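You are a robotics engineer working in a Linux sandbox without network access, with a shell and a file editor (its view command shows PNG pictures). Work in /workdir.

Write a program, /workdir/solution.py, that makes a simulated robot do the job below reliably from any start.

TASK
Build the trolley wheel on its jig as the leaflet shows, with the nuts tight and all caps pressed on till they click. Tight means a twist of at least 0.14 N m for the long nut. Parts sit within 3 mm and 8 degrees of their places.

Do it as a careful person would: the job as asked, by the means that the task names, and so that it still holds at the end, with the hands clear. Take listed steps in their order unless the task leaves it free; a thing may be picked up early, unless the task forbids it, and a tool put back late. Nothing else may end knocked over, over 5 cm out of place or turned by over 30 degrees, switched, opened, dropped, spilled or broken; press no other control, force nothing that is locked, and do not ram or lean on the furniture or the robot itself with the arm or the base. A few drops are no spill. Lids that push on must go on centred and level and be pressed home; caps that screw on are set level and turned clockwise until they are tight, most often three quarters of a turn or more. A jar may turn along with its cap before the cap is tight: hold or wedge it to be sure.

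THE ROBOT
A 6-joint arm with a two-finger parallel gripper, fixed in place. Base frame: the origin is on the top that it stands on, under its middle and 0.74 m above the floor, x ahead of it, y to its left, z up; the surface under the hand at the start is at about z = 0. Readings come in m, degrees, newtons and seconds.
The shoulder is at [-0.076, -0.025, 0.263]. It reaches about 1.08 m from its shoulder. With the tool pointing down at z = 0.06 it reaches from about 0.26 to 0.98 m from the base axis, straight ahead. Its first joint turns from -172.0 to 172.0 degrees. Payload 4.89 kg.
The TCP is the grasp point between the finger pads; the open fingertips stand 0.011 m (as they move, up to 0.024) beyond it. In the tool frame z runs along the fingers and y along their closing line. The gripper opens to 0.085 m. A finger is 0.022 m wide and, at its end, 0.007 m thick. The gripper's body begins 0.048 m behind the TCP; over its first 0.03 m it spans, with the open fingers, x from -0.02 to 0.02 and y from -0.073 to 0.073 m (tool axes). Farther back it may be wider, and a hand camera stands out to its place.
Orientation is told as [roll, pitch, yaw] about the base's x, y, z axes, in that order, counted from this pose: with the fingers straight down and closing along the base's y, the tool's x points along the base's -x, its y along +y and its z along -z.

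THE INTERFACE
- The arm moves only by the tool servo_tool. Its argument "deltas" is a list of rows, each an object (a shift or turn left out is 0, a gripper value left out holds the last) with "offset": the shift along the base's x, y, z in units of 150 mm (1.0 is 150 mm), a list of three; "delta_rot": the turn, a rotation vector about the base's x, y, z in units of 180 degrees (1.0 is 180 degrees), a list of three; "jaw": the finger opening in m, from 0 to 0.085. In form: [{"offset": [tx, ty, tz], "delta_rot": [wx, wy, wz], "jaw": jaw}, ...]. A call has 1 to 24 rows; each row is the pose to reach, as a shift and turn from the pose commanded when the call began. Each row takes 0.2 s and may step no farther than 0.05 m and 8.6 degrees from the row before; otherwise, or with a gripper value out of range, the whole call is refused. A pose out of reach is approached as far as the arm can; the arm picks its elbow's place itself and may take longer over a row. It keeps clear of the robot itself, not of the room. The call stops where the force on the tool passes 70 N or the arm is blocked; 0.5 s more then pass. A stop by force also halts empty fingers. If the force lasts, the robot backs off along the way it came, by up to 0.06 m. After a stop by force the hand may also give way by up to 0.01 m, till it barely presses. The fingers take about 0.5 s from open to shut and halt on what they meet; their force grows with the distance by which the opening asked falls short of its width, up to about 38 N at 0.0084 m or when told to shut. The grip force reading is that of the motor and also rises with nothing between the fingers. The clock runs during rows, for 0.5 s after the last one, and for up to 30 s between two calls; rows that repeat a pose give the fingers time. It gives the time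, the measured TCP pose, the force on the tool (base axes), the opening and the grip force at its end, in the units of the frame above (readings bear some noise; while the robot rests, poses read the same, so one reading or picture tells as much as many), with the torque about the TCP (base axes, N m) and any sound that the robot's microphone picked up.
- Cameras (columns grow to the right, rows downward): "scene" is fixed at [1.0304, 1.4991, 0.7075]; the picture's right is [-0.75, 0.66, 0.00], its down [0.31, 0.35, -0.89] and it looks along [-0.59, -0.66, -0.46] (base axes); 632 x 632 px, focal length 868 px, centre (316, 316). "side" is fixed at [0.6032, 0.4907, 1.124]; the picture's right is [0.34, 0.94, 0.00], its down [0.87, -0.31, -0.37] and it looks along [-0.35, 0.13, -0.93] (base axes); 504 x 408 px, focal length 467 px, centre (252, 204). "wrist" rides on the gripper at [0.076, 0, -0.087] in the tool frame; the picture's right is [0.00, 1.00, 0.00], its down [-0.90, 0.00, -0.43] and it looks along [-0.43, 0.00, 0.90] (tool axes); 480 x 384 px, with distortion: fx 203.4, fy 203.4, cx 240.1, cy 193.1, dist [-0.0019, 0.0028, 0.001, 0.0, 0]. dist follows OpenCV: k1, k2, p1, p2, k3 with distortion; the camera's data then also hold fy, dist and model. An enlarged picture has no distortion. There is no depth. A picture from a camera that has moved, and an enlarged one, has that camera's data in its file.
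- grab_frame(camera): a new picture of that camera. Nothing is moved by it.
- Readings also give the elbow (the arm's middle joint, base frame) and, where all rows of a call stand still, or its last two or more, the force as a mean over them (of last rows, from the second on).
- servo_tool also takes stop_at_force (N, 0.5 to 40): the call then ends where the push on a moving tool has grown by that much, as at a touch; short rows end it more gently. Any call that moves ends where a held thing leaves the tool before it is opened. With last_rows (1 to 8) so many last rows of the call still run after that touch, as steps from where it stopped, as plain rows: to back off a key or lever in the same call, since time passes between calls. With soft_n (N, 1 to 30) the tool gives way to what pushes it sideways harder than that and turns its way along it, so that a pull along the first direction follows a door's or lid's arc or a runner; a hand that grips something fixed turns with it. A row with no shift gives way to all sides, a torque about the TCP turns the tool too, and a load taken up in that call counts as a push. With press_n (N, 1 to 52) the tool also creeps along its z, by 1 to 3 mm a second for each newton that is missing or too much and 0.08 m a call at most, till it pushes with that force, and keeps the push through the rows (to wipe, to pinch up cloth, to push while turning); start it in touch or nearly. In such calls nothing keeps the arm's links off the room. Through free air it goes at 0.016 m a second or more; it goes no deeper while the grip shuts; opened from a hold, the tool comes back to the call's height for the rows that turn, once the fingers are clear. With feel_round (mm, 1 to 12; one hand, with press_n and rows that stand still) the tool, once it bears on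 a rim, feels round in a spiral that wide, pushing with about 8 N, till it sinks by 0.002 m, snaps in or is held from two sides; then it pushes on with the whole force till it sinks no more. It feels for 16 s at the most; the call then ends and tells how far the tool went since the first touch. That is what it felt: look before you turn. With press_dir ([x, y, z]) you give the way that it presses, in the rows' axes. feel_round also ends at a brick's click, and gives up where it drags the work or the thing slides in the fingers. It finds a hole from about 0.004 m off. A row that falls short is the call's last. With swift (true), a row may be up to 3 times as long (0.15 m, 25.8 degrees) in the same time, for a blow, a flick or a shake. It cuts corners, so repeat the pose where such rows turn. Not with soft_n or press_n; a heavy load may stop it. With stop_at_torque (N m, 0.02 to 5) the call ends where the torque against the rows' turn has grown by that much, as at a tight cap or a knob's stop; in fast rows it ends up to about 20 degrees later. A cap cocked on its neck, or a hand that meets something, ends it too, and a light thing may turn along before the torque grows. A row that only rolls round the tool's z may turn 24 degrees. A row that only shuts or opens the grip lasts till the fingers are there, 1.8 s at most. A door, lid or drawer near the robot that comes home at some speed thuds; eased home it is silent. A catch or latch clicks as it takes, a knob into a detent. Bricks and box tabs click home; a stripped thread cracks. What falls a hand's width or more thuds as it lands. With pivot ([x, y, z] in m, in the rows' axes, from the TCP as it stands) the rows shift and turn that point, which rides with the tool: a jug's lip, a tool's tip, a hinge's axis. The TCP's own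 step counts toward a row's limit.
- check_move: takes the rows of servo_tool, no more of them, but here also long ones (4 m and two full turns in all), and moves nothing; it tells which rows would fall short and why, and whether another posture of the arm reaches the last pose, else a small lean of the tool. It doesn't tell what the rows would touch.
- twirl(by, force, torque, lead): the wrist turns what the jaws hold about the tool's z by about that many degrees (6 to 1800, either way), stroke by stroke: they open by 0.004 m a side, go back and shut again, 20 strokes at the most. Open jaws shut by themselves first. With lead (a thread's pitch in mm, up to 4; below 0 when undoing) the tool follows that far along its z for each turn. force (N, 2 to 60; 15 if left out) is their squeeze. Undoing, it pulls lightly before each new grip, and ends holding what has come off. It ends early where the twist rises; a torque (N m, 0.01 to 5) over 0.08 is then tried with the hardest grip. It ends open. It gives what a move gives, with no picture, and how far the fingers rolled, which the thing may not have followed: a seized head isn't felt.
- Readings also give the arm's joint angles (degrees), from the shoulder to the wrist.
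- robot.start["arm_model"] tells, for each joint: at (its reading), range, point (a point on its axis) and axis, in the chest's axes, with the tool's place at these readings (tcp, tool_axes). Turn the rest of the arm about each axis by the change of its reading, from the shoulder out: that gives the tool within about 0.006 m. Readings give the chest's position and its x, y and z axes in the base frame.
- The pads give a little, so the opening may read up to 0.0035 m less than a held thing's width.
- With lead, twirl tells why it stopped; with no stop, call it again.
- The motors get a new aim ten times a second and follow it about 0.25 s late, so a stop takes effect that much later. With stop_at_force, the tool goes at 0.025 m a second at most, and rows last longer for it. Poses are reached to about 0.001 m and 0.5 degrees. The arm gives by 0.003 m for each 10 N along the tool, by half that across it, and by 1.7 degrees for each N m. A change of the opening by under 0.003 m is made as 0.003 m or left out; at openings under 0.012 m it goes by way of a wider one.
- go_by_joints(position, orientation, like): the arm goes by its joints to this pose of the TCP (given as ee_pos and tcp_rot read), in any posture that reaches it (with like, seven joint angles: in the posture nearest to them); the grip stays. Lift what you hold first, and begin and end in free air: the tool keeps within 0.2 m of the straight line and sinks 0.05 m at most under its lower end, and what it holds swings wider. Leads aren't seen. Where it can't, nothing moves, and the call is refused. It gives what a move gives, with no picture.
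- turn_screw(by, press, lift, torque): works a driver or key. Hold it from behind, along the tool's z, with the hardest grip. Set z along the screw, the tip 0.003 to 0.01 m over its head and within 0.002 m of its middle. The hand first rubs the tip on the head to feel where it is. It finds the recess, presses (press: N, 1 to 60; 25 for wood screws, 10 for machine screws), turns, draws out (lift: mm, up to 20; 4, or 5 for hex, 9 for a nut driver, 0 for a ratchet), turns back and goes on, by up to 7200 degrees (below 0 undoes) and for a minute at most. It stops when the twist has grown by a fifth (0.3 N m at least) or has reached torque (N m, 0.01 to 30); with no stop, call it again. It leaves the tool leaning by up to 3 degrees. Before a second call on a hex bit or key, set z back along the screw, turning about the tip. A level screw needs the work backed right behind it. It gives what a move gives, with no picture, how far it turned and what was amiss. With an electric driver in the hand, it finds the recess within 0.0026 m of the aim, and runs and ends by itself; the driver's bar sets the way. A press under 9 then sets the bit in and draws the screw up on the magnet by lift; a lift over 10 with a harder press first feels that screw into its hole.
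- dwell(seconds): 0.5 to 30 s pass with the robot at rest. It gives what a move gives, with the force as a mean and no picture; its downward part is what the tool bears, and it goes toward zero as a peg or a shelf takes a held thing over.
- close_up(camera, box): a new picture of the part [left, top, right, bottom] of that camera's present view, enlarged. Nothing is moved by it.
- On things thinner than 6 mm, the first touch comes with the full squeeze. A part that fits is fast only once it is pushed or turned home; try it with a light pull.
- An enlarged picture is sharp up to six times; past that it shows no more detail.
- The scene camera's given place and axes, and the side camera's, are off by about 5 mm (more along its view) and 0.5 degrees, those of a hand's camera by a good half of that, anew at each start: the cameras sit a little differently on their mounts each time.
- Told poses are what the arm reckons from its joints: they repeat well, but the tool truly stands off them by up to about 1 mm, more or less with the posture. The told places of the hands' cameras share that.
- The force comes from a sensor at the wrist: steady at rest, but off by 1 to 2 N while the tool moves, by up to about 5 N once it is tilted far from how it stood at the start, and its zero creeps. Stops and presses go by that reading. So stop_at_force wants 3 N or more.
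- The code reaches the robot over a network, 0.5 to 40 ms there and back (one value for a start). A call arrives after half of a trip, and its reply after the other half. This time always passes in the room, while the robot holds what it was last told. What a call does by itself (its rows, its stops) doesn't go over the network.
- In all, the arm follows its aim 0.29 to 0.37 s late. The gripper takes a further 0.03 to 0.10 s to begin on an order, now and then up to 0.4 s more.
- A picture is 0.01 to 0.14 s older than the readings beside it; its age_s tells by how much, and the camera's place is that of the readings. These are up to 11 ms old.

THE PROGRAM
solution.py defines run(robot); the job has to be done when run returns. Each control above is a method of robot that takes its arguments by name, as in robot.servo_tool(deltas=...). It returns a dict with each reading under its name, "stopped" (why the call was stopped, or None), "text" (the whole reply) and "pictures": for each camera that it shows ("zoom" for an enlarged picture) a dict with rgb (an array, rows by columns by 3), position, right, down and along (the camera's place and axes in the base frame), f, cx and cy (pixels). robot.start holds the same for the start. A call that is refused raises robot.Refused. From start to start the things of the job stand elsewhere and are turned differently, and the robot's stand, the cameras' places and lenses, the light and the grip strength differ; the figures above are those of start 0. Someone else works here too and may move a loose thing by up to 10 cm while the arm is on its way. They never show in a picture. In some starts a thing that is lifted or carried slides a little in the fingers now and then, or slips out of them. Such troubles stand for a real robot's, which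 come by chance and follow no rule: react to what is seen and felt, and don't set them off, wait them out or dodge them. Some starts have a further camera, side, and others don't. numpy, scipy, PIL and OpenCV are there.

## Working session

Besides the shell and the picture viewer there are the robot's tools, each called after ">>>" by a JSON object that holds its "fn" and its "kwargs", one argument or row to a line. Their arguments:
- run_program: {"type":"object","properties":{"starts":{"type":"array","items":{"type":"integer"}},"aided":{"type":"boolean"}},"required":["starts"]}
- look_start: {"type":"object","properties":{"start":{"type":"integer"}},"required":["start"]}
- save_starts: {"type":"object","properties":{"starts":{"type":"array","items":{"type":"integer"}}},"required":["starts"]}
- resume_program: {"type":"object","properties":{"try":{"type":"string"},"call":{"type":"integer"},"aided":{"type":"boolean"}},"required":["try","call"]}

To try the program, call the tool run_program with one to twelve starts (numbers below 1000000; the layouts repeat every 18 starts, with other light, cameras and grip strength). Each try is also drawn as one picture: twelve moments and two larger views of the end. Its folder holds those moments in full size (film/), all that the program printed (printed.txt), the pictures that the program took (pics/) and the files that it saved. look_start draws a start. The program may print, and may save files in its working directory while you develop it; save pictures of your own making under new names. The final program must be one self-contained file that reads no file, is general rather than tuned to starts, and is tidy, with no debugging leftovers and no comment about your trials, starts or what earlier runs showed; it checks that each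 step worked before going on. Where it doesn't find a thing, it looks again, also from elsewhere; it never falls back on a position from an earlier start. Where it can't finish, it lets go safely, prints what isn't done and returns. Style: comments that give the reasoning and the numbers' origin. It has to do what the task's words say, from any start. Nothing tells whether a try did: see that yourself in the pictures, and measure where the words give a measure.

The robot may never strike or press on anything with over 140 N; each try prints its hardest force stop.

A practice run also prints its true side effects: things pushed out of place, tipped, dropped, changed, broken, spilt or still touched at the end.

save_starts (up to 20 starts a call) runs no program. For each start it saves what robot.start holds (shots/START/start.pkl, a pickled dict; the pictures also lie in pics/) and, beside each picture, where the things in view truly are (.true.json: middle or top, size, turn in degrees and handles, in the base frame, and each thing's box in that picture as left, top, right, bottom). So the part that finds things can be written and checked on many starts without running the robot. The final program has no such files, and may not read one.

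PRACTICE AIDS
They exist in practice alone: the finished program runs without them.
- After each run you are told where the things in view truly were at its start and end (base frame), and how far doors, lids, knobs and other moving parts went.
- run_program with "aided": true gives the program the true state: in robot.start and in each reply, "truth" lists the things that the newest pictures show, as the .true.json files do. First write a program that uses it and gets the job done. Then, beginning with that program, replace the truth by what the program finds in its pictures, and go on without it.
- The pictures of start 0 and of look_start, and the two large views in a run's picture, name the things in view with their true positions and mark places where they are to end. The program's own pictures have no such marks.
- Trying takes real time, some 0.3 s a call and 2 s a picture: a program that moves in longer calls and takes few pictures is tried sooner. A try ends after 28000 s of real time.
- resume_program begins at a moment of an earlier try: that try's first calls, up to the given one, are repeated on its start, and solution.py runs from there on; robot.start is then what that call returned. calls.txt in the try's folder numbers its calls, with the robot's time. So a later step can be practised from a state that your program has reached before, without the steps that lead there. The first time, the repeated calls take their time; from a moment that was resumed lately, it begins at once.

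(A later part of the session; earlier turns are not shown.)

```bash
cd /workdir; cat src/60_hands.py
```

```text
# ---------------------------------------------------------------- taking and setting down

# How an upright part is held, in mm: the width between the pads, how far off its axis that is, the
# fingertips' heights over its foot, how much wider the fingers come down, the yaws that suit, and
# by how many degrees the fingers point inward.
Hold = namedtuple("Hold", "width offset levels spread yaws cant", defaults=(0,))
ANY_YAW = range(0, 360, 15)
HOLDS = {
    HUB: Hold(40, 0, (22,), 16, range(45, 360, 90)),  # by the boss, between the studs
    BEARING: Hold(28, 0, (3,), 12, ANY_YAW),
    SPACER: Hold(19, 0, (8,), 12, ANY_YAW),
    DOME: Hold(49.8, 42.1, (10,), 10, ANY_YAW),  # from the middle hole to the wall
    TYRE: Hold(42.5, 88.8, (17,), 24, ANY_YAW),  # by its wall, so that it stays round
    # From the middle hole to the flange, 18 mm higher: closing along that slope, it needs little friction.
    DISH: Hold(60.5, 47.3, (5.3, 6.3, 7.3, 8.3, 9.3), 8, ANY_YAW, -17),
    WASHER: Hold(22, 0, (-1.5, 0.4), 10, ANY_YAW),  # on a post, or lying flat
    NUT: Hold(17, 0, (15,), 12, range(0, 360, 60)),
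    STUD_CAP: Hold(17, 0, (4.5,), 12, ANY_YAW),
    HUB_CAP: Hold(47.4, 0, (8, 14), 12, ANY_YAW),
}
WALL_PINCH = Hold(12.5, 65, (10,), 10, ANY_YAW, 25)  # bears only half of the dish: it would swing
STANDING_LEAN = 30  # a lying part is taken at this lean and is upright at -60; more and the camera hits the bench


def tips_at(point, yaw, lean, opening):
    return tool_pose(point, yaw, lean) @ shift(z=-fingertip_reach(opening))


def withdrawn(tool, height):
    """The hand drawn up in the plane of its pads, which is how they get onto and off a part."""
    up = Z - tool[:3, 1] * tool[2, 1]
    return shift(*up * height / up[2]) @ tool


def grasps(thing, leans=(0,), slides=(0,), hold=None):
    """The ways to take a thing as it is. Leaning, off-middle and narrow ones are for tight places."""
    shape, hold, options = thing.shape, hold or HOLDS[thing.shape], []
    spreads = {hold.spread * MM: 0, hold.spread * MM / 2: 3}
    if thing.rest == 90:
        axis = thing.pose[:3, 2]
        for yaw, lean, slide, depth, spread in product((0, 90, 180, 270), leans, slides, (5, 3, 1), spreads):
            by_ends = yaw % 180 > 0
            width, along = (shape.height, np.cross(Z, axis)) if by_ends else (2 * shape.radius, axis)
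            if abs(axis[2]) < 0.2 or not by_ends:
                point = thing.middle + (along * slide - Z * (depth - abs(lean) / 10)) * MM
                cost = 3 * by_ends + abs(lean) / 8 + abs(slide) / 2 + (5 - depth) ** 2 / 2 + spreads[spread]
                options.append(Option(cost, tips_at(point, bearing_of(axis) + yaw, lean, width), width + spread, width, thing))
        return options
    width = hold.width * MM
    foot, levels = (thing.flipped.pose, (shape.height / MM / 2,)) if thing.rest else (thing.pose, hold.levels)
    for yaw, side, level, spread, lean, slide in product(hold.yaws, {hold.offset, -hold.offset}, levels, spreads,
                                                         (0,) if shape is WASHER else leans, slides):
        # A leaning pad's lower corner has to keep off the ground, so that corner takes the part.
        corner = np.sign(lean) * max(11 - (level - 1) / np.sin(abs(lean) * DEG), 0) if lean else 0
        tool = (foot @ spin(yaw) @ shift(0, side * MM, level * MM) @ turn(-X * np.sign(side) * hold.cant * DEG)
                @ tips_at(np.zeros(3), 0, lean, width) @ shift(x=(slide - corner) * MM))
        if not (lean and slide):
            cost = 5 * levels.index(level) + (180 - tilt_of(tool)) / 6 + abs(slide) / 2 + spreads[spread]
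            options.append(Option(cost, tool, width + spread, width, thing))
    return options


def standing_grasps(thing):
    """The ways to take a lying part so that a quarter turn of the hand stands it on its foot."""
    shape, options = thing.shape, []
    for part, spread in product([thing] if shape in CAPS else [thing, thing.flipped], (12, 6)):
        # The leaning pads' corners stand 5.5 mm below and 9.5 mm beyond the middle of the tips.
        point = apply(part.pose, [0, 0, max(shape.height / 2, 10.7 * MM)]) - Z * min(shape.radius - 7.6 * MM, 5 * MM)
        point[2] = max(point[2], thing.middle[2] - ROLLING.get(shape, shape.radius) + 6.5 * MM)
        width = 2 * shape.radius
        options.append(Option(3 * (spread < 12), tips_at(point, bearing_of(-part.pose[:3, 2]), STANDING_LEAN, width),
                              width + spread * MM, width, part))
    return options


def aligning(start, end):
    """The least turn that takes one direction to another."""
    normal = np.cross(start, end)
    return turn(normal * np.arctan2(np.linalg.norm(normal), start @ end) / (np.linalg.norm(normal) + 1e-12))


class Hands:
    def __init__(self, bench):
        self.bench, self.arm = bench, bench.arm
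        self.width = 0.0  # the opening at which the fingers last shut on a part

    def grasp(self, thing, option):
        """Shut the fingers on a loose thing as the option says."""
        arm, bench, shape = self.arm, self.bench, thing.shape
        hand = apply(option.tool, hand_points(option.opening, option.width))
        above = max(thing.skin[:, 2].max(), 0.025) + 0.012 - hand[:, 2].min()
        bench.travel(withdrawn(option.tool, above), option.opening)
        view, others = arm.look(thing.middle, shape.size + 0.008), bench.screens(thing.middle, thing)
        # From aslant, an error in height shows as much as one in place.
        freedom = LEVEL_WAYS + ways([Z * 0.002 * np.sin(tilt_of(option.tool) * DEG)])
        pose, match = best_fit(view, shape, [option.part.pose], 0.005, freedom, others)
        trace("glance", [view], shape, pose, match, others)
        if match < 0.4:
            raise Trouble(f"the {shape.name} has moved")
        tool = pose @ inverse(option.part.pose) @ option.tool
        arm.go([withdrawn(tool, above)], exact=True)
        short = arm.feel(tool)
        if shape in (DISH, WASHER) and short < 0.002 and bench.filled(hand - Z * 0.002, thing).any():
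            # These are gripped right at the ground, so the tips have to bear on it as they shut.
            arm.feel(raised(tool, -0.006))
            arm.move([raised(arm.pose, -0.0025)] * 2)
        note("   down", np.round(step_between(tool, arm.pose)[:3] * 1e3, 1), "cost", option.cost)
        if short > 0.002:
            raise Trouble(f"the fingers met something beside the {shape.name}")
        # The pads give by up to 3.5 mm, and a nut may roll from its corners onto its flats.
        if not -0.0065 < arm.squeeze(option.width) - option.width < 0.0035:
            raise Trouble(f"the fingers shut to {arm.opening:.4f} m, not on the {shape.name}")
        bench.loose.remove(thing)
        arm.held = Thing(shape, inverse(arm.pose) @ pose)
        self.width = arm.opening

    def pick(self, thing, option):
        self.grasp(thing, option)
        self.lift()
        self.check_hold()

    def lift(self):
        """Lift the held part, first drawing it out from under the robot's plate or the wheel."""
        arm, bench, held = self.arm, self.bench, self.arm.held
        points, middle = apply(arm.pose, held.skin), apply(arm.pose, held.middle)
        height, way = 0.028, np.zeros(2)
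        for roof in bench.fixed[:2] + bench.built:
            over = roof.skin[roof.skin[:, 2] > points[:, 2].max()]
            over = over[cKDTree(points[:, :2]).query(over[:, :2], distance_upper_bound=0.006)[0] < 0.006]
            if len(over) and roof.middle[2] > middle[2]:
                height = min(height, max(over[:, 2].min() - points[:, 2].max() - 0.005, 0.002))
                away = (middle - np.clip(middle, roof.skin.min(0), roof.skin.max(0)) if roof.shape is STAND
                        else middle - roof.middle)[:2]
                away /= np.linalg.norm(away)
                way = max(way, away * ((over[:, :2] @ away).max() - (points[:, :2] @ away).min() + 0.022), key=np.linalg.norm)
        arm.go([raised(arm.aim, height), shift(*way, height) @ arm.aim, shift(*way, 0.028) @ arm.aim], stride=0.012)

    def check_hold(self):
        """See how the part sits in the fingers: it may have slid, dipped, or swung about the closing line."""
        arm, shape = self.arm, self.arm.held.shape
        if arm.opening < self.width - 0.005:
            raise Trouble(f"the {shape.name} slipped out of the fingers")
        expected = arm.pose @ arm.held.pose
        across, closing, along = arm.pose[:3, :3].T
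        pivot = arm.tips - along * 0.005
        view = arm.look(apply(expected, shape.middle), shape.size + 0.008)
        rolls, fits = range(-30, 30, 10) if shape is NUT else (0,), []
        freedom = ways([across * 0.003, closing * 0.002, along * 0.002], np.eye(3) * 0.05)
        # Against a background of its own colour a wrong attitude may match better by chance: by
        # up to 0.2 for a round cap. So the larger changes start with a handicap.
        for axis, swings, span, handicap in ((closing, (0,), 0.002, 0), (across, range(-12, 13, 2), 0.002, 0.03),
                                             (closing, range(-90, 91, 6), 0.006, 0.2 if shape in CAPS else 0.1)):
            guesses = [shift(*pivot) @ turn(axis * swing * DEG) @ shift(*-pivot) @ expected @ spin(roll)
                       for swing in swings for roll in rolls]
            fits.append((*best_fit(view, shape, guesses, span, freedom, slides=(across, closing)), handicap))
            if fits[-1][1] > 0.7:
                break
        pose, match, _ = max(fits, key=lambda fit: fit[1] - fit[2])
        trace("held", [view], shape, pose, match, guess=expected)
        note("   held d", np.round(arm.pose[:3, :3].T @ (apply(pose, shape.middle) - apply(expected, shape.middle)) * 1e3, 1),
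             "rot", np.round(arm.pose[:3, :3].T @ step_between(expected, pose)[3:] / DEG, 1), "w %.1f" % (arm.opening * 1e3))
        if match < 0.4:
            raise Trouble(f"the {shape.name} can't be made out in the fingers")
        arm.held.pose = inverse(arm.pose) @ pose

    def let_go(self, gap):
        self.arm.held = None
        self.arm.grip(self.arm.opening + gap)
        self.arm.go([withdrawn(self.arm.aim, 0.035)], stride=0.012)

    def leaning_cost(self, tool):
        """A hand that leans far is best kept toward the bench's open front."""
        back = -tool[:3, 2]
        return 4 * (back[2] < 0.7) * (1 - back @ spin(self.bench.front)[:3, 0])

    def put_down(self, rest):
        """Set the held part on a bare spot: on its foot (0), its side (90) or its head (180)."""
        arm, bench, held = self.arm, self.bench, self.arm.held
        spot = bench.bare_spot(Thing(held.shape, arm.pose @ held.pose))
        opening = self.width + 0.008

        def resting(tool):
            axis = (tool @ held.pose)[:3, 2]
            if rest != 90:
                level = aligning(axis, Z * np.cos(rest * DEG))
            elif axis[2] < -0.7:  # off its head, the way round that brings the camera up
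                level = aligning(axis, tool[:3, 0] * [1, 1, 0])
            else:  # what lies far askew needn't be quite level; it settles as the fingers open
                level = turn(np.clip(rotvec_of(aligning(axis, axis * [1, 1, 0])), -0.3, 0.3))
            tool = level @ tool
            lowest = min(apply(tool, held.skin)[:, 2].min() - 0.3 * MM,
                         apply(tool, hand_points(opening, self.width))[:, 2].min() - 0.5 * MM)
            return shift(*(spot - apply(tool, held.middle))[:2], -lowest) @ tool

        def handy(option):
            """Whether the leaning hand will get at the lying part, even with the tyre on."""
            part = Thing(held.shape, option.tool @ held.pose)
            return rest != 90 or bench.choose(standing_grasps(part), also=[bench.tyre_room], least=0.005)

        options = [Option(self.leaning_cost(tool), tool, opening, self.width)
                   for yaw in ANY_YAW for tool in [resting(spin(yaw) @ arm.aim)]]
        option = next(filter(handy, bench.reachable(options)), None) or bench.choose(options)
        if option is None:
            raise Trouble(f"there is no place to set the {held.shape.name} down")
        bench.travel(raised(option.tool, 0.03))
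        try:
            self.check_hold()
        except Trouble:
            if arm.opening < self.width - 0.005:
                raise
        tool = resting(arm.aim)
        arm.go([raised(tool, 0.03)])
        arm.feel(raised(tool, -0.001))
        thing = Thing(held.shape, arm.pose @ held.pose)
        self.let_go(0.008)
        bench.loose.append(thing)
        return thing

    def free(self):
        """After a trouble: set down what is still held, else just open, and come up."""
        arm = self.arm
        if arm.held and arm.opening > self.width - 0.005:
            arm.go([raised(arm.aim, 0.03)], stride=0.012)
            self.put_down(Thing(arm.held.shape, arm.pose @ arm.held.pose).rest)
        else:
            self.let_go(0.005)

    def uncover(self, thing):
        """Move away what rests on a thing."""
        tree = cKDTree(thing.skin)
        for other in list(self.bench.loose):
            if (other is not thing and other.middle[2] > thing.middle[2] + 0.005 and other.shape.small
                    and tree.query(other.skin[::5], distance_upper_bound=0.003)[0].min() < 0.003):
                self.bench.pin_down(other)
                self.set_aside(other)

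    def set_aside(self, thing, neighbours=2):
        """Move a small part to a bare spot; if it is hemmed in, its nearest neighbour goes first."""
        self.uncover(thing)
        hold = HOLDS[thing.shape]
        hold = hold._replace(levels=(*hold.levels, hold.levels[0] + thing.shape.height / MM / 4))
        option = self.bench.choose(grasps(thing, (0, -30, 25, -50), (0, -4, 4, -8, 8), hold), thing)
        if option:
            self.pick(thing, option)
            return self.put_down(thing.rest)
        self.move_neighbour(thing, neighbours)
        self.bench.pin_down(thing)
        return self.set_aside(thing, neighbours - 1)

    def move_neighbour(self, thing, neighbours=2):
        others = [other for other in self.bench.near(thing.middle, thing.shape.size + 0.03, thing)
                  if other in self.bench.loose and other.shape.small]
        if not others or not neighbours:
            raise Trouble(f"the fingers can't get at the {thing.shape.name}")
        nearest = min(others, key=lambda other: np.linalg.norm(other.middle - thing.middle))
        self.bench.pin_down(nearest)
        self.set_aside(nearest, neighbours - 1)

    def prop_up(self, dish):
        """Lying flat, the dish offers a finger in its hole only 3 mm. So one side is lifted and
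        drawn onto the rack's edge, while the other slides on the bench."""
        arm, bench = self.arm, self.bench
        end, inward, lane = bench.lane(dish)
        for other in list(bench.loose):
            if other.shape.small and other in bench.loose and any(
                    apart(shift(*other.middle), place.pose) < DISH.radius + other.shape.size + 0.004 for place in lane):
                bench.pin_down(other)
                self.set_aside(other)
        option = bench.choose([option for option in grasps(dish, hold=WALL_PINCH)
                               if (option.tool[:3, 3] - dish.middle) @ inward > 0.072], dish)
        if option is None:
            raise Trouble(f"the fingers can't get at the {DISH.name}")
        self.grasp(dish, option)
        centre = (arm.pose @ arm.held.pose)[:3, 3]
        heel = centre - inward * 0.064
        tipped = shift(*heel) @ turn(np.cross(inward, Z) * 9 * DEG) @ shift(*-heel) @ arm.aim
        arm.go([tipped, shift(*(end - centre)[:2]) @ tipped], stride=0.01)
        dish.pose = arm.pose @ arm.held.pose
        self.let_go(0.012)
        bench.loose.append(dish)

    def fetch(self, shape):
        """Take a part so that it can be set on the wheel."""
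        bench = self.bench
        parts = [thing for thing in bench.loose if thing.shape is shape]
        if not parts:
            raise Trouble(f"no {shape.name} is to be seen")
        thing = min(parts, key=lambda part: apart(part.pose, bench.jig))
        for _ in range(8):
            bench.pin_down(thing)
            self.uncover(thing)
            # Far out, only a leaning hand can still lift.
            far = np.linalg.norm(thing.middle[:2] - self.arm.axis) > 0.95
            if thing.rest == 90:
                options = standing_grasps(thing) if abs(tilt_of(thing.pose) - 90) < 8 else []
            else:
                options = grasps(thing, (STANDING_LEAN if thing.rest else 25 * far,))
            # Stretched out or folded up, the arm can hardly lift.
            option = bench.choose([option._replace(cost=option.cost + 100 * np.linalg.norm(
                bench.at_ease(option.tool[:3, 3]) - option.tool[:3, 3])) for option in options], thing)
            if option:
                self.pick(thing, option)
                if shape is NUT or not thing.rest:
                    return
                thing = self.put_down(thing.rest - 90)
            elif shape.small:
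                thing = self.set_aside(thing)
            elif shape is DISH and tilt_of(thing.pose) < 4:
                self.prop_up(thing)
            else:
                self.move_neighbour(thing)
        raise Trouble(f"the {shape.name} couldn't be taken")
```

```bash
cd /workdir; cat src/70_job.py; cat dev/hooks.py dev/full.py dev/mk.sh dev/st.sh dev/res.sh; ls runs | tail -20
```

```text
# ---------------------------------------------------------------- the leaflet's steps

# Heights of a part's foot over the bench, in mm: clear above what it goes on, surely threaded on,
# where it is let go, and where it is once its own step is done. The stack is hub 45.5, boss top
# 85.8, pin top 93 and stud tops 106.6. The last number is how far the fingers open to let go.
Levels = namedtuple("Levels", "above engaged release seat gap")
LEVELS = {
    HUB: Levels(101, 49, 45.5, 45.5, 14),
    BEARING: Levels(101, 90.2, 88, 77.8, 10),  # a push fit from 89 down
    SPACER: Levels(101, 89, 86, 75.3, 10),
    DOME: Levels(113, 87, 81.5, 48, 5),  # the finger in its hole has to stay above the boss
    TYRE: Levels(116, 62, 51, 41, 16),
    DISH: Levels(116, 103, 96, 66, 7),  # and here above the pin
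    WASHER: Levels(115, 95, 83, 69.8, 5),
    NUT: Levels(114, 102, 95, 72.9, 8),
    STUD_CAP: Levels(114, 102.5, 98.5, 97.4, 8),
    HUB_CAP: Levels(101, 83, 78.5, 77.8, 6),
}
BOSS_TOP, PIN_TOP = 85.8 * MM, 93 * MM
MIDDLE = np.zeros(2)
STEPS = ([(shape, MIDDLE) for shape in (HUB, BEARING, SPACER, BEARING, DOME, TYRE, DISH)]
         + [(shape, stud * MM) for shape in (WASHER, NUT, STUD_CAP) for stud in STUDS[[0, 2, 1, 3]]] + [(HUB_CAP, MIDDLE)])
TIGHT = 0.24  # N m: well over the 0.14 asked for, and half of what makes the fingers slip


class Job:
    def __init__(self, arm):
        self.arm, self.bench = arm, Bench(arm)
        self.hands = Hands(self.bench)
        self.done = 0  # how many of the steps
        self.wheel = self.bench.jig  # on the jig's axis at the bench's level, turned as the hub is

    def seat(self, step, level):
        return self.wheel @ shift(*step[1], level * MM)

    def sight_wheel(self):
        """Measure how the hub is turned; it has 5 degrees of play. Gives how far off the jig's axis
        it shows, which is the error of the camera from this pose."""
        arm, built = self.arm, self.bench.built
        if not built:
            return np.zeros(3)
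        hub, others = built[0], built[1:] + ([Thing(arm.held.shape, arm.pose @ arm.held.pose)] if arm.held else [])
        # Only the studs tell the turn. Caps hide them, but by then nothing turns the wheel any more.
        capped = any(other.shape in CAPS for other in others)
        guesses = [hub.pose] if capped else [raised(self.bench.jig, hub.pose[2, 3]) @ spin(yaw) for yaw in range(-6, 7, 2)]
        view = arm.look(self.wheel[:3, 3] + Z * 0.095, 0.055)
        pose, match = best_fit(view, HUB, guesses, 0.002, LEVEL_WAYS[:2 if capped else 3], others)
        trace("wheel", [view], HUB, pose, match, others)
        if match < 0.5 or apart(pose, hub.pose) > 0.0015:  # more than the camera errs by
            return np.zeros(3)
        change = self.wheel @ spin(wrap(yaw_of(pose) - yaw_of(hub.pose), 90)) @ inverse(self.wheel)
        self.wheel = change @ self.wheel
        for thing in built:
            thing.pose = change @ thing.pose
        return pose[:3, 3] - hub.pose[:3, 3]

    def make_room(self, step):
        """Move aside the small parts that the fingers couldn't get at once this part is on."""
        bench, shape = self.bench, step[0]
        mounted = [Thing(shape, self.seat(step, LEVELS[shape].seat))]
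        for thing in sorted(bench.loose, key=lambda thing: -thing.middle[2]):
            if thing in bench.loose and thing.shape.small and apart(thing.pose, bench.jig) < 0.2:
                options = [option for option in grasps(thing, slides=(0, -4, 4)) if option.cost < 3]
                out = apart(shift(*thing.middle), bench.jig) - shape.radius
                if out < thing.shape.size + 0.006 or (
                        out < 0.065 and next(bench.ranked(options, thing, mounted, 0.005), None) is None):
                    bench.pin_down(thing)
                    self.hands.set_aside(thing)

    def insert(self, step):
        """Thread the held part on and let it go. If it catches, measure again and try just beside."""
        arm, hands, (shape, _) = self.arm, self.hands, step
        levels = LEVELS[shape]

        def tool_for(goal, tool):
            part = tool @ arm.held.pose
            level = aligning(part[:3, 2], Z)
            if shape.symmetry == 90:
                level = spin(wrap(yaw_of(goal) - yaw_of(level @ part), 90)) @ level
            return shift(*goal[:3, 3]) @ level @ shift(*-part[:3, 3]) @ tool

        # Where the fingers lack room, it is let go a little higher.
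        tools = {(extra, yaw): tool_for(self.seat(step, levels.release + extra), spin(yaw) @ arm.aim)
                 for extra in np.arange(0, min(levels.engaged - levels.release, 9), 2)
                 for yaw in range(0, 360, 90 if shape.symmetry == 90 else 10)}
        option = self.bench.choose([Option(hands.leaning_cost(tool) + 3 * extra, tool, hands.width + 0.002, hands.width)
                                    for (extra, _), tool in tools.items()])
        if option is None:
            raise Trouble(f"there is no way to set the {shape.name} on")
        release = (option.tool @ arm.held.pose)[2, 3] / MM
        rise = (levels.above - release) * MM
        self.bench.travel(raised(option.tool, rise))
        for offset in ((0, 0), (0, 0), *circle_of(1.2 * MM, 4), *circle_of(2.2 * MM, 8)):
            hands.check_hold()
            # A large part or a leaning hand hides too much of the hub.
            error = self.sight_wheel() if shape.small and tilt_of(arm.aim) > 160 else np.zeros(3)
            tool = tool_for(shift(*error[:2] + offset) @ self.seat(step, release), arm.aim)
            arm.go([raised(tool, rise)], exact=True)
            short = arm.feel(tool, stride=0.003)
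            note("   insert", shape.name, "short %.1f" % (short * 1e3), "err", np.round(error * 1e3, 1), np.round(step_between(tool, arm.pose)[:3] * 1e3, 1), arm.force)
            if shape is BEARING and release + short / MM < levels.engaged + 6:
                # The second one drives the spacer ahead of it until it is on the pin itself.
                lowest = arm.tips[2] - short + MM
                short = arm.push(lowest, 55) - lowest + MM
                arm.aim = arm.pose
                note("   pushed", short, arm.force)
            if release + short / MM < levels.engaged:
                return hands.let_go(levels.gap * MM)
            arm.go([raised(tool, rise)], stride=0.012)
        raise Trouble(f"the {shape.name} wouldn't go on")

    def seen_on(self, step):
        """The part's pose if it is on its place or on the way down to it, else None."""
        shape, bench = step[0], self.bench
        low, high = LEVELS[shape].seat, max(LEVELS[shape].release, LEVELS[shape].seat + 4)
        views = bench.views_of(Thing(shape, self.seat(step, (low + high) / 2)), slack=(high - low) * MM / 4 + 0.004)
        others = [thing for thing in bench.built if thing.shape is not shape or apart(thing.pose, self.seat(step, 0)) > 0.01]
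        guesses = [self.seat(step, level) @ spin(yaw) for level in np.arange(low, high + 2, 3)
                   for yaw in (range(0, 60, 10) if shape is NUT else (0, -4, 4) if shape is HUB else (0,))]
        first, match = best_fit(views[0], shape, guesses, 0.002, ways(np.eye(3) * 0.003, np.eye(3) * 0.05), others)
        pose, again = triangulate(views, shape, first, others)
        top = apply(pose, shape.skin[shape.skin[:, 2] > shape.height - 0.003])[None, ::5]
        colour = max(view.sample(bench.tinged(view, LOOKS[shape][0]), top).mean() for view in views)
        trace("on", views, shape, pose, (match + again) / 2, others)
        note("   on: colour %.2f depth %.1f off %.1f" % (colour, (first[2, 3] - pose[2, 3]) * 1e3, apart(pose, guesses[0]) * 1e3))
        there = (match + again > 1.05 and colour > 0.15 and apart(pose, guesses[0]) < 0.004 + 0.03 * shape.size
                 and low - 5 < pose[2, 3] / MM < high + 6)
        return pose if there else None

    def press(self, point, opening, lowest, most, enough=0.0):
        """Push down on this point with the fingertips, unless they first touch as low as is enough.
        Gives the levels at which they touch and to which they get."""
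        arm = self.arm
        tools = [tips_at(point + Z * 0.002, yaw, 0, opening) for yaw in ANY_YAW]
        option = self.bench.choose([Option(0, raised(tool, 0.012), opening, opening) for tool in tools])
        if option is None:
            raise Trouble("there is no way to press")
        self.bench.travel(option.tool, opening, exact=True)
        arm.feel(raised(option.tool, -0.02))
        touch = arm.tips[2]
        level = arm.push(lowest, most) if touch > enough else touch
        note("   press touch %.1f level %.1f" % (touch * 1e3, level * 1e3), arm.heard)
        arm.go([raised(option.tool, 0.01)], stride=0.02)
        return touch, level

    def push_in(self, step, pose):
        """Each part drives the ones under it on. Shut fingers push it down to the pin's top. There
        a bearing can't tip any more, and fingers that straddle the pin take it on to the boss."""
        shape, last = step[0], self.bench.built[-1].shape is SPACER
        top, middle = pose[2, 3] + shape.height, self.wheel[:3, 3]
        if top > PIN_TOP + 0.003 and self.press(middle + Z * top, 0, PIN_TOP + MM, 64)[1] > PIN_TOP + 0.003:
            raise Trouble(f"the {shape.name} didn't go down the pin")
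        if shape is SPACER:
            return
        # Half-open fingers yield under the load, so it is a fresh light touch that tells the level.
        enough = BOSS_TOP + (0.001 if last else 0.003)
        for _ in range(4):
            top, _ = self.press(middle + Z * PIN_TOP, 0.0195, BOSS_TOP + (-0.002 if last else MM), 64, enough)
            if top < enough:
                return
        if top > BOSS_TOP + 0.0025:
            raise Trouble("the bearing didn't go all the way in")

    def click(self, step, pose):
        shape = step[0]
        home = LEVELS[shape].seat * MM + shape.height
        _, level = self.press(apply(pose, Z * shape.height), 0, home - 0.003, 60)
        if level < home - 0.003 or ("snap" not in self.arm.heard and level > home + 0.0005):
            raise Trouble(f"the {shape.name} didn't click")

    def settle(self, step, pose):
        """A part that should have slid down by itself and hasn't is helped at its high side."""
        shape = step[0]
        for _ in range(4):
            rim = apply(pose, np.c_[circle_of({HUB: 17, TYRE: 88, WASHER: 9}.get(shape, 58) * MM, 24), np.zeros(24)])
            high = rim[np.argmax(rim[:, 2])]
            if high[2] < (LEVELS[shape].seat + 3) * MM:
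                return
            thick = {HUB: 40, DISH: 3}.get(shape, shape.height / MM) * MM
            self.press(high + Z * thick, 0, LEVELS[shape].seat * MM + thick, 25)
            pose = self.seen_on(step)
            if pose is None:
                break
        raise Trouble(f"the {shape.name} doesn't sit right")

    def surround(self, pose):
        """Bring the open fingers down beside a nut's flats, the tips above the boss and the flange."""
        arm, point = self.arm, np.r_[apply(pose, NUT.middle)[:2], max(pose[2, 3] + 0.016, 0.088)]
        yaw = arm.arm_bearing(point) + wrap(yaw_of(pose) - arm.arm_bearing(point), 60)
        tool = tips_at(point, yaw, 0, 0.017)
        self.bench.travel(raised(tool, 0.03), 0.027, exact=True)
        if arm.feel(tool) > 0.002:
            raise Trouble("the fingers didn't get round the nut")

    def tighten(self, step, pose, snug=False):
        """Run a nut down, centring anew every two turns, until it holds the twist."""
        arm = self.arm
        for _ in range(10):
            self.surround(pose)
            if snug and pose[2, 3] < (LEVELS[NUT].seat + 2) * MM and self.holds_twist():
                return self.hands.let_go(0.009)
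            snug = bool(arm.call("twirl", by=720, force=15, torque=0.2, lead=1.25)["stopped"])
            arm.aim = arm.pose
            arm.go([raised(arm.aim, 0.03)], 0.028, stride=0.012)
            self.sight_wheel()
            pose = self.seen_on(step)
            if pose is None:
                break
        raise Trouble("a nut didn't get tight")

    def holds_twist(self):
        """Grip hard and turn clockwise in small steps; whether the twist comes up within 45 degrees."""
        arm, twists = self.arm, []
        zero = arm.twist
        if not 0.012 < arm.squeeze(0.017) < 0.021:
            raise Trouble("the fingers didn't find the nut")
        while len(twists) < 22 and max(twists, default=0) < TIGHT:
            arm.move([arm.aim @ spin(2)] * 2)
            twists.append(arm.twist - zero)
        note("   twist", np.round(twists, 2), "w %.1f" % (arm.opening * 1e3))
        return max(twists) >= TIGHT

    def mount(self, index):
        """One step of the leaflet. After a trouble, see first what is on the wheel and on the bench."""
        step, bench, (shape, _) = STEPS[index], self.bench, STEPS[index]
        finish = {BEARING: self.push_in, SPACER: self.push_in, NUT: self.tighten, STUD_CAP: self.click,
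                  HUB_CAP: self.click}.get(shape, self.settle)
        for attempt in range(8):
            try:
                pose = None
                if attempt:
                    self.hands.free()
                    pose = self.seen_on(step)
                if pose is None:
                    if attempt or not index:
                        bench.survey([later for later, _ in STEPS[index:]], shape if attempt else None)
                    if shape in (HUB, DOME, TYRE):
                        self.make_room(step)
                    self.hands.fetch(shape)
                    self.insert(step)
                    pose = self.seen_on(step)
                if pose is None:
                    raise Trouble(f"the {shape.name} isn't on the wheel")
                finish(step, pose)
                break
            except Trouble as trouble:
                print(f"Trying again: {trouble}.")
        else:
            raise Trouble(f"the {shape.name} couldn't be mounted")
        if shape in (BEARING, SPACER):  # what it drove on is out of sight in the hub
            del bench.built[1:]
        bench.built.append(Thing(shape, self.seat(step, LEVELS[shape].seat)))
        self.sight_wheel()

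    def check_nuts(self):
        """Tightening one nut may ease the others, and it turns the wheel to the end of its play:
        try them once more, then turn the wheel back by one of them."""
        arm, steps = self.arm, [step for step in STEPS if step[0] is NUT]
        unchecked = steps[:3]
        for _ in range(12):
            try:
                step = (unchecked or steps)[0]
                pose = self.seen_on(step)
                self.sight_wheel()
                off = wrap(yaw_of(self.bench.jig) - yaw_of(self.wheel), 90)
                note("   wheel off", off)
                if pose is None:
                    raise Trouble("a nut isn't to be seen on its stud")
                if unchecked:
                    self.tighten(step, pose, snug=True)
                    unchecked.pop(0)
                elif abs(off) < 1.5:
                    return
                else:
                    self.surround(pose)
                    arm.squeeze(0.017)
                    # The arm gives by about a degree's worth before the wheel follows.
                    arm.move([self.wheel @ spin(off + np.sign(off)) @ inverse(self.wheel) @ arm.aim] * 3)
                    self.hands.let_go(0.009)
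            except Trouble as trouble:
                print(f"Trying again: {trouble}.")
                self.hands.free()
        print("A nut may be loose, or the wheel a little turned on its jig.")

    def build(self):
        while self.done < len(STEPS):
            if STEPS[self.done][0] is STUD_CAP and STEPS[self.done - 1][0] is NUT:
                self.check_nuts()
            self.mount(self.done)
            self.done += 1


def run(robot):
    arm, job = Arm(robot), None
    try:
        job = Job(arm)
        job.build()
    except Trouble as trouble:
        left = ", ".join(shape.name for shape, _ in STEPS[job.done if job else 0:])
        print(f"Stopped: {trouble}. Not mounted: {left}.")
        with suppress(Trouble):
            if job:
                job.hands.free()
    with suppress(Trouble):
        arm.go([raised(arm.aim, max(0.25 - arm.aim[2, 3], 0))])


# ================= DEV HOOKS (not in the final file)
import pickle, os, time
_LOG=[]; _N=[0]; _CAM={}
def _pack(v): return dict(rgb=v.rgb,f=v.f,cx=v.centre[0]+.5,cy=v.centre[1]+.5,position=v.told[:3,3],right=v.told[:3,0],down=v.told[:3,1],along=v.told[:3,2])
def _save(im,tag):
    cv2.putText(im,f'{_N[0]} {tag}',(4,14),0,0.5,(0,0,0),3); cv2.putText(im,f'{_N[0]} {tag}',(4,14),0,0.5,(255,255,255),1)
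    cv2.imwrite(f'v{_N[0]:03d}.jpg',im[...,::-1]); _N[0]+=1
def show(view,shape=None,pose=None,tag='',others=()):
    im=view.rgb.copy()
    if pose is not None:
        _,px,_=view.visible_edges(shape,pose,others)
        for u,v in px: cv2.circle(im,(int(round(u*16)),int(round(v*16))),8,(0,255,0),-1,cv2.LINE_AA,4)
    _save(im,tag)
def fmt(p): return 'None' if p is None else f'{np.round(p[:3,3]*1e3,1).tolist()} yaw {yaw_of(p):.1f} tilt {tilt_of(p):.1f}'
def keep(v,tag,**k): _LOG.append(dict(tag=tag,pic=_pack(v),tool=v.tool,w=v.opening,**k)); return v
def side(robot,P,half,cam='scene',tag=''):
    p=robot.grab_frame(camera=cam)['pictures'][cam] if cam not in _CAM else _CAM[cam]
    _CAM[cam]=p
    c=np.array([p['right'],p['down'],p['along']])@(np.array(P)-p['position']); u,v=p['cx']+p['f']*c[0]/c[2],p['cy']+p['f']*c[1]/c[2]; h=max(p['f']*half/c[2],20)
    H,W=p['rgb'].shape[:2]; u=np.clip(u,h,W-h); v=np.clip(v,h,H-h)
    im=robot.close_up(camera=cam,box=[float(u-h),float(v-h),float(u+h),float(v+h)])['pictures']['zoom']['rgb']
    _save(cv2.resize(im,(int(384*im.shape[1]/im.shape[0]),384),interpolation=cv2.INTER_AREA),tag)
TRACE=[1]
_LAST={}
def note(*a):
    with open('trace.txt','a') as f: f.write(' '.join(map(str,a))+'\n')
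def trace(tag,views,shape,pose,match,others=(),fits=None,guess=None):
    if tag!='scan':
        with open('log.pkl','ab') as f: pickle.dump(dict(n=_N[0],tag=tag,shape=shape.name,pose=pose,match=match,guess=guess,others=[(s.name,p) for s,p in others],views=[dict(_pack(v),rgb=cv2.imencode('.png',v.rgb)[1],tool=v.tool,w=v.opening,pose=v.pose) for v in views]),f)
    extra=''; _LAST.update(match=match,n=_N[0])
    if fits:
        best={}
        for p,m,s in fits:
            if p is not None:
                k=s.name[:6]+('-L' if tilt_of(p)>45 else ''); best[k]=max(best.get(k,0),m)
        extra=' '.join(f'{k}:{m:.2f}' for k,m in best.items())
    note(f'  [{_N[0]}] {tag} {shape.name} {fmt(pose)} m={match:.2f} {extra} t={time.process_time():.0f}')
    if TRACE[0]:
        for v in views: show(v,shape,pose,f'{tag} {shape.name} {match:.2f}',others)
_run=run; _mount=Job.mount; _call=Arm.call; _CALLS=[0]; _T=[0]; _JOB=[None]
class _Counting:
    def __init__(s,r): s._r=r
    def __getattr__(s,n):
        v=getattr(s._r,n)
        if n in('start','Refused') or not callable(v): return v
        def f(**k):
            _CALLS[0]+=1; r=v(**k)
            if n=='check_move' and 'would fall short' in r:
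                with open('moves.txt','a') as o: o.write(f'[{_N[0]}] check {r["text"][:300]}\n')
            return r
        return f
def _c(self,control,**k):
    r=_call(self,control,**k); _T[0]=r['clock']
    with open('moves.txt','a') as f: f.write(f"[{_N[0]}] {r['clock']:.1f} #{_CALLS[0]} {control[:5]} n={len(k.get('deltas',()))} {[x for x in k if x!='deltas']} jaw={k.get('deltas',[{}])[0].get('jaw')} p={np.round(np.array(r['ee_pos'])*1e3,1).tolist()} r={r['tcp_rot']} F={r['wrist_force']} M={r['moment']} w={r['grip_width']} {(r.get('stopped') or '')[:60]}\n")
    if r.get('stopped') and 'stop_at_force' not in k: note('   !!',control,r['stopped'][:150])
    if r.get('heard'): note('   heard',r['heard'])
    return r
Arm.call=_c
_SH={s.name:s for s in (JIG,RACK,STAND,LEAFLET,*HOLDS)}
def _dump(job,name):
    b=job.bench; pk=lambda L:[(t.shape.name,t.pose) for t in L]
    pickle.dump(dict(mount=job.arm.mount,jig=b.jig,frame=b.frame,front=b.front,wood=b.wood,fixed=pk(b.fixed),built=pk(b.built),loose=pk(b.loose),wheel=job.wheel,axis=job.arm.axis),open(name,'wb'))
def restore(robot,d):
    if 'arm_model' not in robot.start: robot.start['arm_model']={'point':[list(d['axis']-robot.start['chest position'][:2])]}
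    arm=Arm(_Counting(robot)); arm.mount=d['mount']; b=Bench.__new__(Bench); b.arm=arm
    for k in('jig','frame','front','wood'): setattr(b,k,d[k])
    for k in('fixed','built','loose'): setattr(b,k,[Thing(_SH[n],p) for n,p in d[k]])
    job=Job.__new__(Job); job.arm,job.bench,job.hands,job.wheel=arm,b,Hands(b),d['wheel']; _JOB[0]=job
    return job
def _m(self,i):
    _JOB[0]=self; _dump(self,f'state{i}.pkl')
    note(f'=== step {i} {STEPS[i][0].name} clock {_T[0]:.0f} call {_CALLS[0]}'); _mount(self,i)
Job.mount=_m
_print=print
def print(*a): note('####',*a); _print(f'[{_N[0]} t{_T[0]:.0f}]',*a)
def guarded(f,*a):
    import traceback
    try: f(*a); print('finished')
    except Exception: note(traceback.format_exc()); print(traceback.format_exc()[-260:])
    if _JOB[0]: _dump(_JOB[0],'state_end.pkl')
def run(robot): guarded(_run,_Counting(robot))
#!/bin/bash
cd /workdir; cat src/*.py dev/hooks.py dev/$1.py > solution.py; python3 -m py_compile solution.py
#!/bin/bash
# dev/st.sh run step [lines]: the trace of one step
sed -n "/=== step $2 /,/=== step $(($2+1)) /p" /workdir/runs/$1/trace.txt | grep -v " scan " | sed -E 's/ +t=[0-9]+$//' | cut -c1-135 | head -${3:-30}; echo
#!/bin/bash
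# dev/res.sh <run> <state name> <script>: a solution.py that goes on from a saved state
cd /workdir; cat src/*.py dev/hooks.py dev/full.py > solution.py
python3 - "$1" "$2" >> solution.py <<'P'
import sys,base64
print("import base64\nSTATE=pickle.loads(base64.b64decode(%r))"%base64.b64encode(open(f'/workdir/runs/{sys.argv[1]}/state{sys.argv[2]}.pkl','rb').read()))
print("FIRST=%s"%(sys.argv[2] if sys.argv[2].isdigit() else 0))
P
cat dev/$3.py >> solution.py; echo 'def run(robot): guarded(test,restore(robot,STATE))' >> solution.py; python3 -m py_compile solution.py
grep "=== step $2 " runs/$1/trace.txt; tail -1 runs/$1/calls.txt
038_start5
038_start6
038_start7
038_start8
038_start9
039_start3
040_start3
041_start5
042_start18
042_start19
042_start20
042_start21
042_start22
042_start23
042_start25
042_start28
042_start29
042_start30
042_start31
042_start32
```

```bash
cd /workdir; for s in 18 19 20 21 22 23 25 28 29 30 31 32; do echo "--- $s"; cut -c1-120 runs/042_start$s/printed.txt | head -24; done; ls runs/042_start20 | grep -v '^v' | head -50
```

```text
--- 18
[149 t905] Trying again: the washer slipped out of the fingers.
[305 t2608] finished
--- 19
[161 t1005] Trying again: the washer slipped out of the fingers.
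[327 t2665] finished
--- 20
[39 t159] Trying again: the long nut slipped out of the fingers.
[91 t409] Trying again: the bearing has moved.
[276 t1903] Trying again: the long nut slipped out of the fingers.
[288 t1969] Trying again: the fingers met something beside the long nut.
[288 t1972] Trying again: the arm didn't get to [ 0.609 -0.029  0.095]: out of reach.
[288 t1974] Trying again: the arm didn't get to [ 0.609 -0.026  0.114]: stopped in row 3: the force on the tool passed i
[315 t2139] Trying again: the long nut wouldn't go on.
[350 t2529] Trying again: the long nut slipped out of the fingers.
[430 t3220] Trying again: the hub cap slipped out of the fingers.
[436 t3253] Trying again: the fingers met something beside the hub cap.
[436 t3256] Trying again: the arm didn't get to [ 0.574 -0.194  0.087]: stopped in row 3: the force on the tool passed i
[442 t3309] Trying again: the hub cap slipped out of the fingers.
[464 t3474] finished
--- 21
[304 t2564] finished
--- 22
[31 t99] Trying again: the long nut slipped out of the fingers.
[180 t1007] Trying again: the washer slipped out of the fingers.
[296 t1262] Trying again: the washer slipped out of the fingers.
[415 t1518] Trying again: the washer slipped out of the fingers.
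[540 t1820] Trying again: no washer is to be seen.
[657 t2048] Trying again: no washer is to be seen.
[772 t2269] Trying again: no washer is to be seen.
[887 t2515] Trying again: no washer is to be seen.
[946 t2635] Trying again: the washer isn't where it was.
[1061 t2870] Trying again: no washer is to be seen.
[1174 t3096] Trying again: no washer is to be seen.
[1290 t3322] Trying again: no washer is to be seen.
[1290 t3322] Stopped: the washer couldn't be mounted. Not mounted: washer, long nut, long nut, long nut, long nut, stud 
[1290 t3327] finished
--- 23
[313 t2661] finished
--- 25
[105 t614] Trying again: the fingers shut to 0.0129 m, not on the long nut.
[131 t706] Trying again: the long nut slipped out of the fingers.
[153 t804] Trying again: the long nut slipped out of the fingers.
[177 t904] Trying again: the long nut slipped out of the fingers.
[199 t1000] Trying again: the long nut slipped out of the fingers.
[221 t1097] Trying again: the long nut slipped out of the fingers.
[285 t1444] Trying again: the fingers shut to 0.0119 m, not on the washer.
[307 t1525] Trying again: the washer slipped out of the fingers.
[326 t1598] Trying again: the fingers shut to 0.0112 m, not on the washer.
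[419 t2651] Trying again: the long nut wouldn't go on.
[504 t3354] Trying again: the hub cap isn't where it was.
[509 t3387] Trying again: the hub cap isn't where it was.
[514 t3418] Trying again: the hub cap isn't where it was.
[519 t3450] Trying again: the hub cap isn't where it was.
[524 t3482] Trying again: the hub cap isn't where it was.
[529 t3512] Trying again: the hub cap isn't where it was.
[546 t3609] finished
--- 28
[314 t2613] finished
--- 29
[63 t208] Trying again: the bearing has moved.
[363 t2713] finished
--- 30
[150 t933] Trying again: the fingers shut to 0.0120 m, not on the washer.
[168 t993] Trying again: the washer slipped out of the fingers.
[191 t1052] Trying again: the washer slipped out of the fingers.
[373 t2847] finished
--- 31
[71 t424] Trying again: the lower rim half slipped out of the fingers.
[99 t498] Trying again: the hub cap isn't where it was.
[127 t578] Trying again: the hub cap isn't where it was.
[155 t657] Trying again: the hub cap isn't where it was.
[184 t736] Trying again: the hub cap isn't where it was.
[427 t2868] Trying again: the hub cap isn't where it was.
[436 t2915] Trying again: the hub cap isn't where it was.
[441 t2944] Trying again: the hub cap isn't where it was.
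[446 t2976] Trying again: the hub cap isn't where it was.
[451 t3009] Trying again: the hub cap isn't where it was.
[456 t3041] Trying again: the hub cap isn't where it was.
[461 t3072] Trying again: the hub cap isn't where it was.
[466 t3104] Trying again: the hub cap isn't where it was.
[466 t3104] Stopped: the hub cap couldn't be mounted. Not mounted: hub cap.
[466 t3112] finished
--- 32
[291 t2520] finished
calls.txt
film
film.png
log.pkl
moves.txt
pics
printed.txt
solution.py
state0.pkl
state1.pkl
state10.pkl
state11.pkl
state12.pkl
state13.pkl
state14.pkl
state15.pkl
state16.pkl
state17.pkl
state18.pkl
state19.pkl
state2.pkl
state3.pkl
state4.pkl
state5.pkl
state6.pkl
state7.pkl
state8.pkl
state9.pkl
state_end.pkl
trace.txt
```

```bash
cd /workdir; grep -n "wheel hub" runs/042_start20/trace.txt | sed -E 's/ +t=[0-9]+$//' | awk '{print $2,$5,$6,$7,$9,$12}' | paste - - - | column -t | head -40; grep -n "heard\|!!" runs/042_start20/trace.txt | cut -c1-130 | head -60
```

```text
42:   !! servo_tool stopped in row 3: the held thing left the tool; the commanded pose is now the measured one
169:   !! servo_tool stopped in row 3: the held thing left the tool; the commanded pose is now the measured one
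323:   !! twirl the twist at the wrist rose to the torque asked for
353:   !! twirl the twist at the wrist rose to the torque asked for
365:   !! servo_tool stopped in row 18: the held thing left the tool; the commanded pose is now the measured one
381:   !! servo_tool stopped in row 3: the force on the tool passed its limit at 94 N (the readings are from after the stop); the 
471:   !! twirl the twist at the wrist rose to the torque asked for
483:   !! servo_tool stopped in row 14: the held thing left the tool; the commanded pose is now the measured one
512:   !! twirl the twist at the wrist rose to the torque asked for
549:   heard snap
564:   heard snap
579:   heard snap
594:   heard snap
603:   !! servo_tool stopped in row 7: the held thing left the tool; the commanded pose is now the measured one
612:   !! servo_tool stopped in row 3: the force on the tool passed its limit at 90 N (the readings are from after the stop); the 
620:   !! servo_tool stopped in row 7: the held thing left the tool; the commanded pose is now the measured one
650:   heard snapbash: column: command not found
```

```bash
cd /workdir; dev/st.sh 042_start20 1 30; dev/st.sh 042_start20 2 30;  dev/st.sh 042_start20 3 40; dev/st.sh 042_start20 19 60 | tail -22
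```

```text
=== step 1 bearing clock 395 call 257
  [88] inspect bearing [514.2, 44.7, 0.0] yaw 0.2 tilt 0.0 m=0.99
  [90] glance bearing [508.9, 46.8, 0.0] yaw 0.2 tilt 0.0 m=0.01
#### Trying again: the bearing has moved.
  [91] on bearing [497.6, -98.0, 86.0] yaw 44.9 tilt 0.6 m=0.20
   on: colour 0.00 depth 4.4 off 3.2
  [114] inspect bearing [564.8, 4.3, 0.0] yaw 0.2 tilt 0.0 m=1.00
  [116] glance bearing [564.9, 4.3, -0.0] yaw 0.4 tilt 0.0 m=1.00
   down [ 0.6 -0.1  0.4] cost 1.4229560936958782e-07
  [117] held bearing [564.8, 4.1, 27.4] yaw 0.4 tilt 0.2 m=0.98
   held d [-0.1  0.1  0.3] rot [-0.   0.2 -0. ] w 27.5
  [118] held bearing [499.7, -100.7, 101.4] yaw -19.6 tilt 0.2 m=0.96
   held d [-0.   0.7 -0.1] rot [ 0.1 -0.  -0. ] w 27.5
  [119] wheel hub [499.9, -100.7, 45.5] yaw 44.9 tilt 0.0 m=0.91
   insert bearing short 1.3 err [-0.1 -0.6  0. ] [0.5 0.1 1.2] [0.9 0.7 0.5]
   pushed -0.0006747808752381882 [ 0.32  3.99 10.5 ]
  [120] on bearing [500.1, -100.5, 86.3] yaw 44.9 tilt 0.2 m=0.99
   on: colour 0.29 depth 0.4 off 0.4
   press touch 95.2 level 85.9 
   press touch 86.9 level 86.9 
  [122] wheel hub [499.8, -100.1, 45.5] yaw 44.9 tilt 0.0 m=0.90
=== step 2 spacer clock 535 call 362

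=== step 2 spacer clock 535 call 362
  [123] inspect spacer [573.8, -210.7, 0.0] yaw 0.1 tilt 0.0 m=0.92
  [125] glance spacer [574.0, -210.3, -0.0] yaw 0.2 tilt 0.0 m=0.93
   down [-0.6 -0.1  0.2] cost 2.0123639095833332e-07
  [126] held spacer [573.3, -210.0, 27.5] yaw 0.2 tilt 0.4 m=0.92
   held d [-0.2 -0.2  0.6] rot [ 0.4 -0.1  0. ] w 18.7
  [127] held spacer [500.2, -100.1, 101.4] yaw 10.4 tilt 0.1 m=0.87
   held d [-0.  -0.3  0. ] rot [0.  0.2 0. ] w 18.7
  [128] wheel hub [500.2, -100.1, 45.5] yaw 44.9 tilt 0.0 m=0.92
   insert spacer short 0.0 err [0.3 0.1 0. ] [-0.5 -0.4  0.1] [ 0.7 -0.4 -0.4]
  [129] on spacer [499.7, -101.1, 85.7] yaw 44.9 tilt 1.8 m=0.96
   on: colour 0.97 depth -1.0 off 1.0
   press touch 103.8 level 92.7 
  [131] wheel hub [500.0, -100.4, 45.5] yaw 44.9 tilt 0.0 m=0.95
=== step 3 bearing clock 594 call 408

=== step 3 bearing clock 594 call 408
  [132] inspect bearing [739.7, 38.8, 0.0] yaw 0.2 tilt 0.0 m=0.97
  [134] glance bearing [739.9, 39.4, -0.0] yaw 0.4 tilt 0.0 m=0.99
   down [0.6 0.1 0.2] cost 1.4229560936958782e-07
  [135] held bearing [740.5, 39.7, 27.5] yaw 0.4 tilt 0.1 m=0.97
   held d [-0.1  0.9  0.4] rot [-0.1  0.1  0. ] w 27.9
  [136] held bearing [499.8, -100.3, 101.2] yaw 10.1 tilt 0.4 m=0.99
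   held d [ 0.2 -0.4  0.1] rot [ 0.1  0.2 -0. ] w 27.9
  [137] wheel hub [500.1, -100.2, 45.5] yaw 44.9 tilt 0.0 m=0.91
   insert bearing short 4.7 err [ 0.1 -0.   0. ] [-0.  -0.4  4.7] [0.9 0.4 0.9]
   pushed 4.183665440206895e-06 [-0.06  0.67 17.97]
  [138] on bearing [500.8, -100.9, 90.9] yaw 44.9 tilt 2.0 m=0.98
   on: colour 0.31 depth 0.9 off 1.1
   press touch 100.4 level 92.7 
   press touch 92.7 level 85.8 
   !! servo_tool stopped in row 3: the held thing left the tool; the commanded pose is now the measured one
   press touch 86.2 level 86.2 
  [140] wheel hub [500.2, -100.3, 45.5] yaw 44.9 tilt 0.0 m=0.88
=== step 4 lower rim half clock 691 call 480

  [452] glance hub cap [723.0, -33.4, 23.7] yaw -180.3 tilt 90.0 m=0.87
   down [-0.1 -0.  -0.3] cost 0.0
  [453] held hub cap [722.8, -33.8, 51.0] yaw -180.4 tilt 89.4 m=0.85
   held d [-0.2 -0.3  0.7] rot [0.1 0.6 0.1] w 46.9
  [454] held hub cap [720.2, -21.1, 29.3] yaw -165.4 tilt 0.2 m=0.87
   held d [-0.2  0.  -0.2] rot [0.  0.1 0. ] w 46.9
  [455] inspect hub cap [720.5, -21.1, 0.0] yaw -0.3 tilt 0.0 m=0.92
  [457] glance hub cap [720.5, -21.2, 0.0] yaw -0.5 tilt 0.0 m=0.90
   down [-0.3 -0.1  0.5] cost 2.4646322079509747e-07
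  [458] held hub cap [719.9, -21.4, 27.7] yaw -0.5 tilt 0.1 m=0.86
   held d [ 0.5  0.5 -0.8] rot [-0.1 -0.1 -0. ] w 47.5
  [459] held hub cap [500.7, -101.1, 102.8] yaw -60.3 tilt 0.5 m=0.88
   held d [-0.3 -0.3 -1.1] rot [-0.1 -0.2 -0. ] w 47.3
  [460] wheel hub [500.0, -99.9, 45.5] yaw 43.4 tilt 0.0 m=0.84
   insert hub cap short 1.4 err [0.  0.3 0. ] [ 0.1 -0.3  1.4] [0.8 0.9 1. ]
  [461] on hub cap [500.5, -100.2, 79.0] yaw 43.4 tilt 0.5 m=0.91
   on: colour 0.82 depth 0.9 off 0.5
   heard snap
   press touch 102.5 level 101.5 
  [463] wheel hub [500.0, -100.1, 45.5] yaw 43.4 tilt 0.0 m=0.00
#### finished
```

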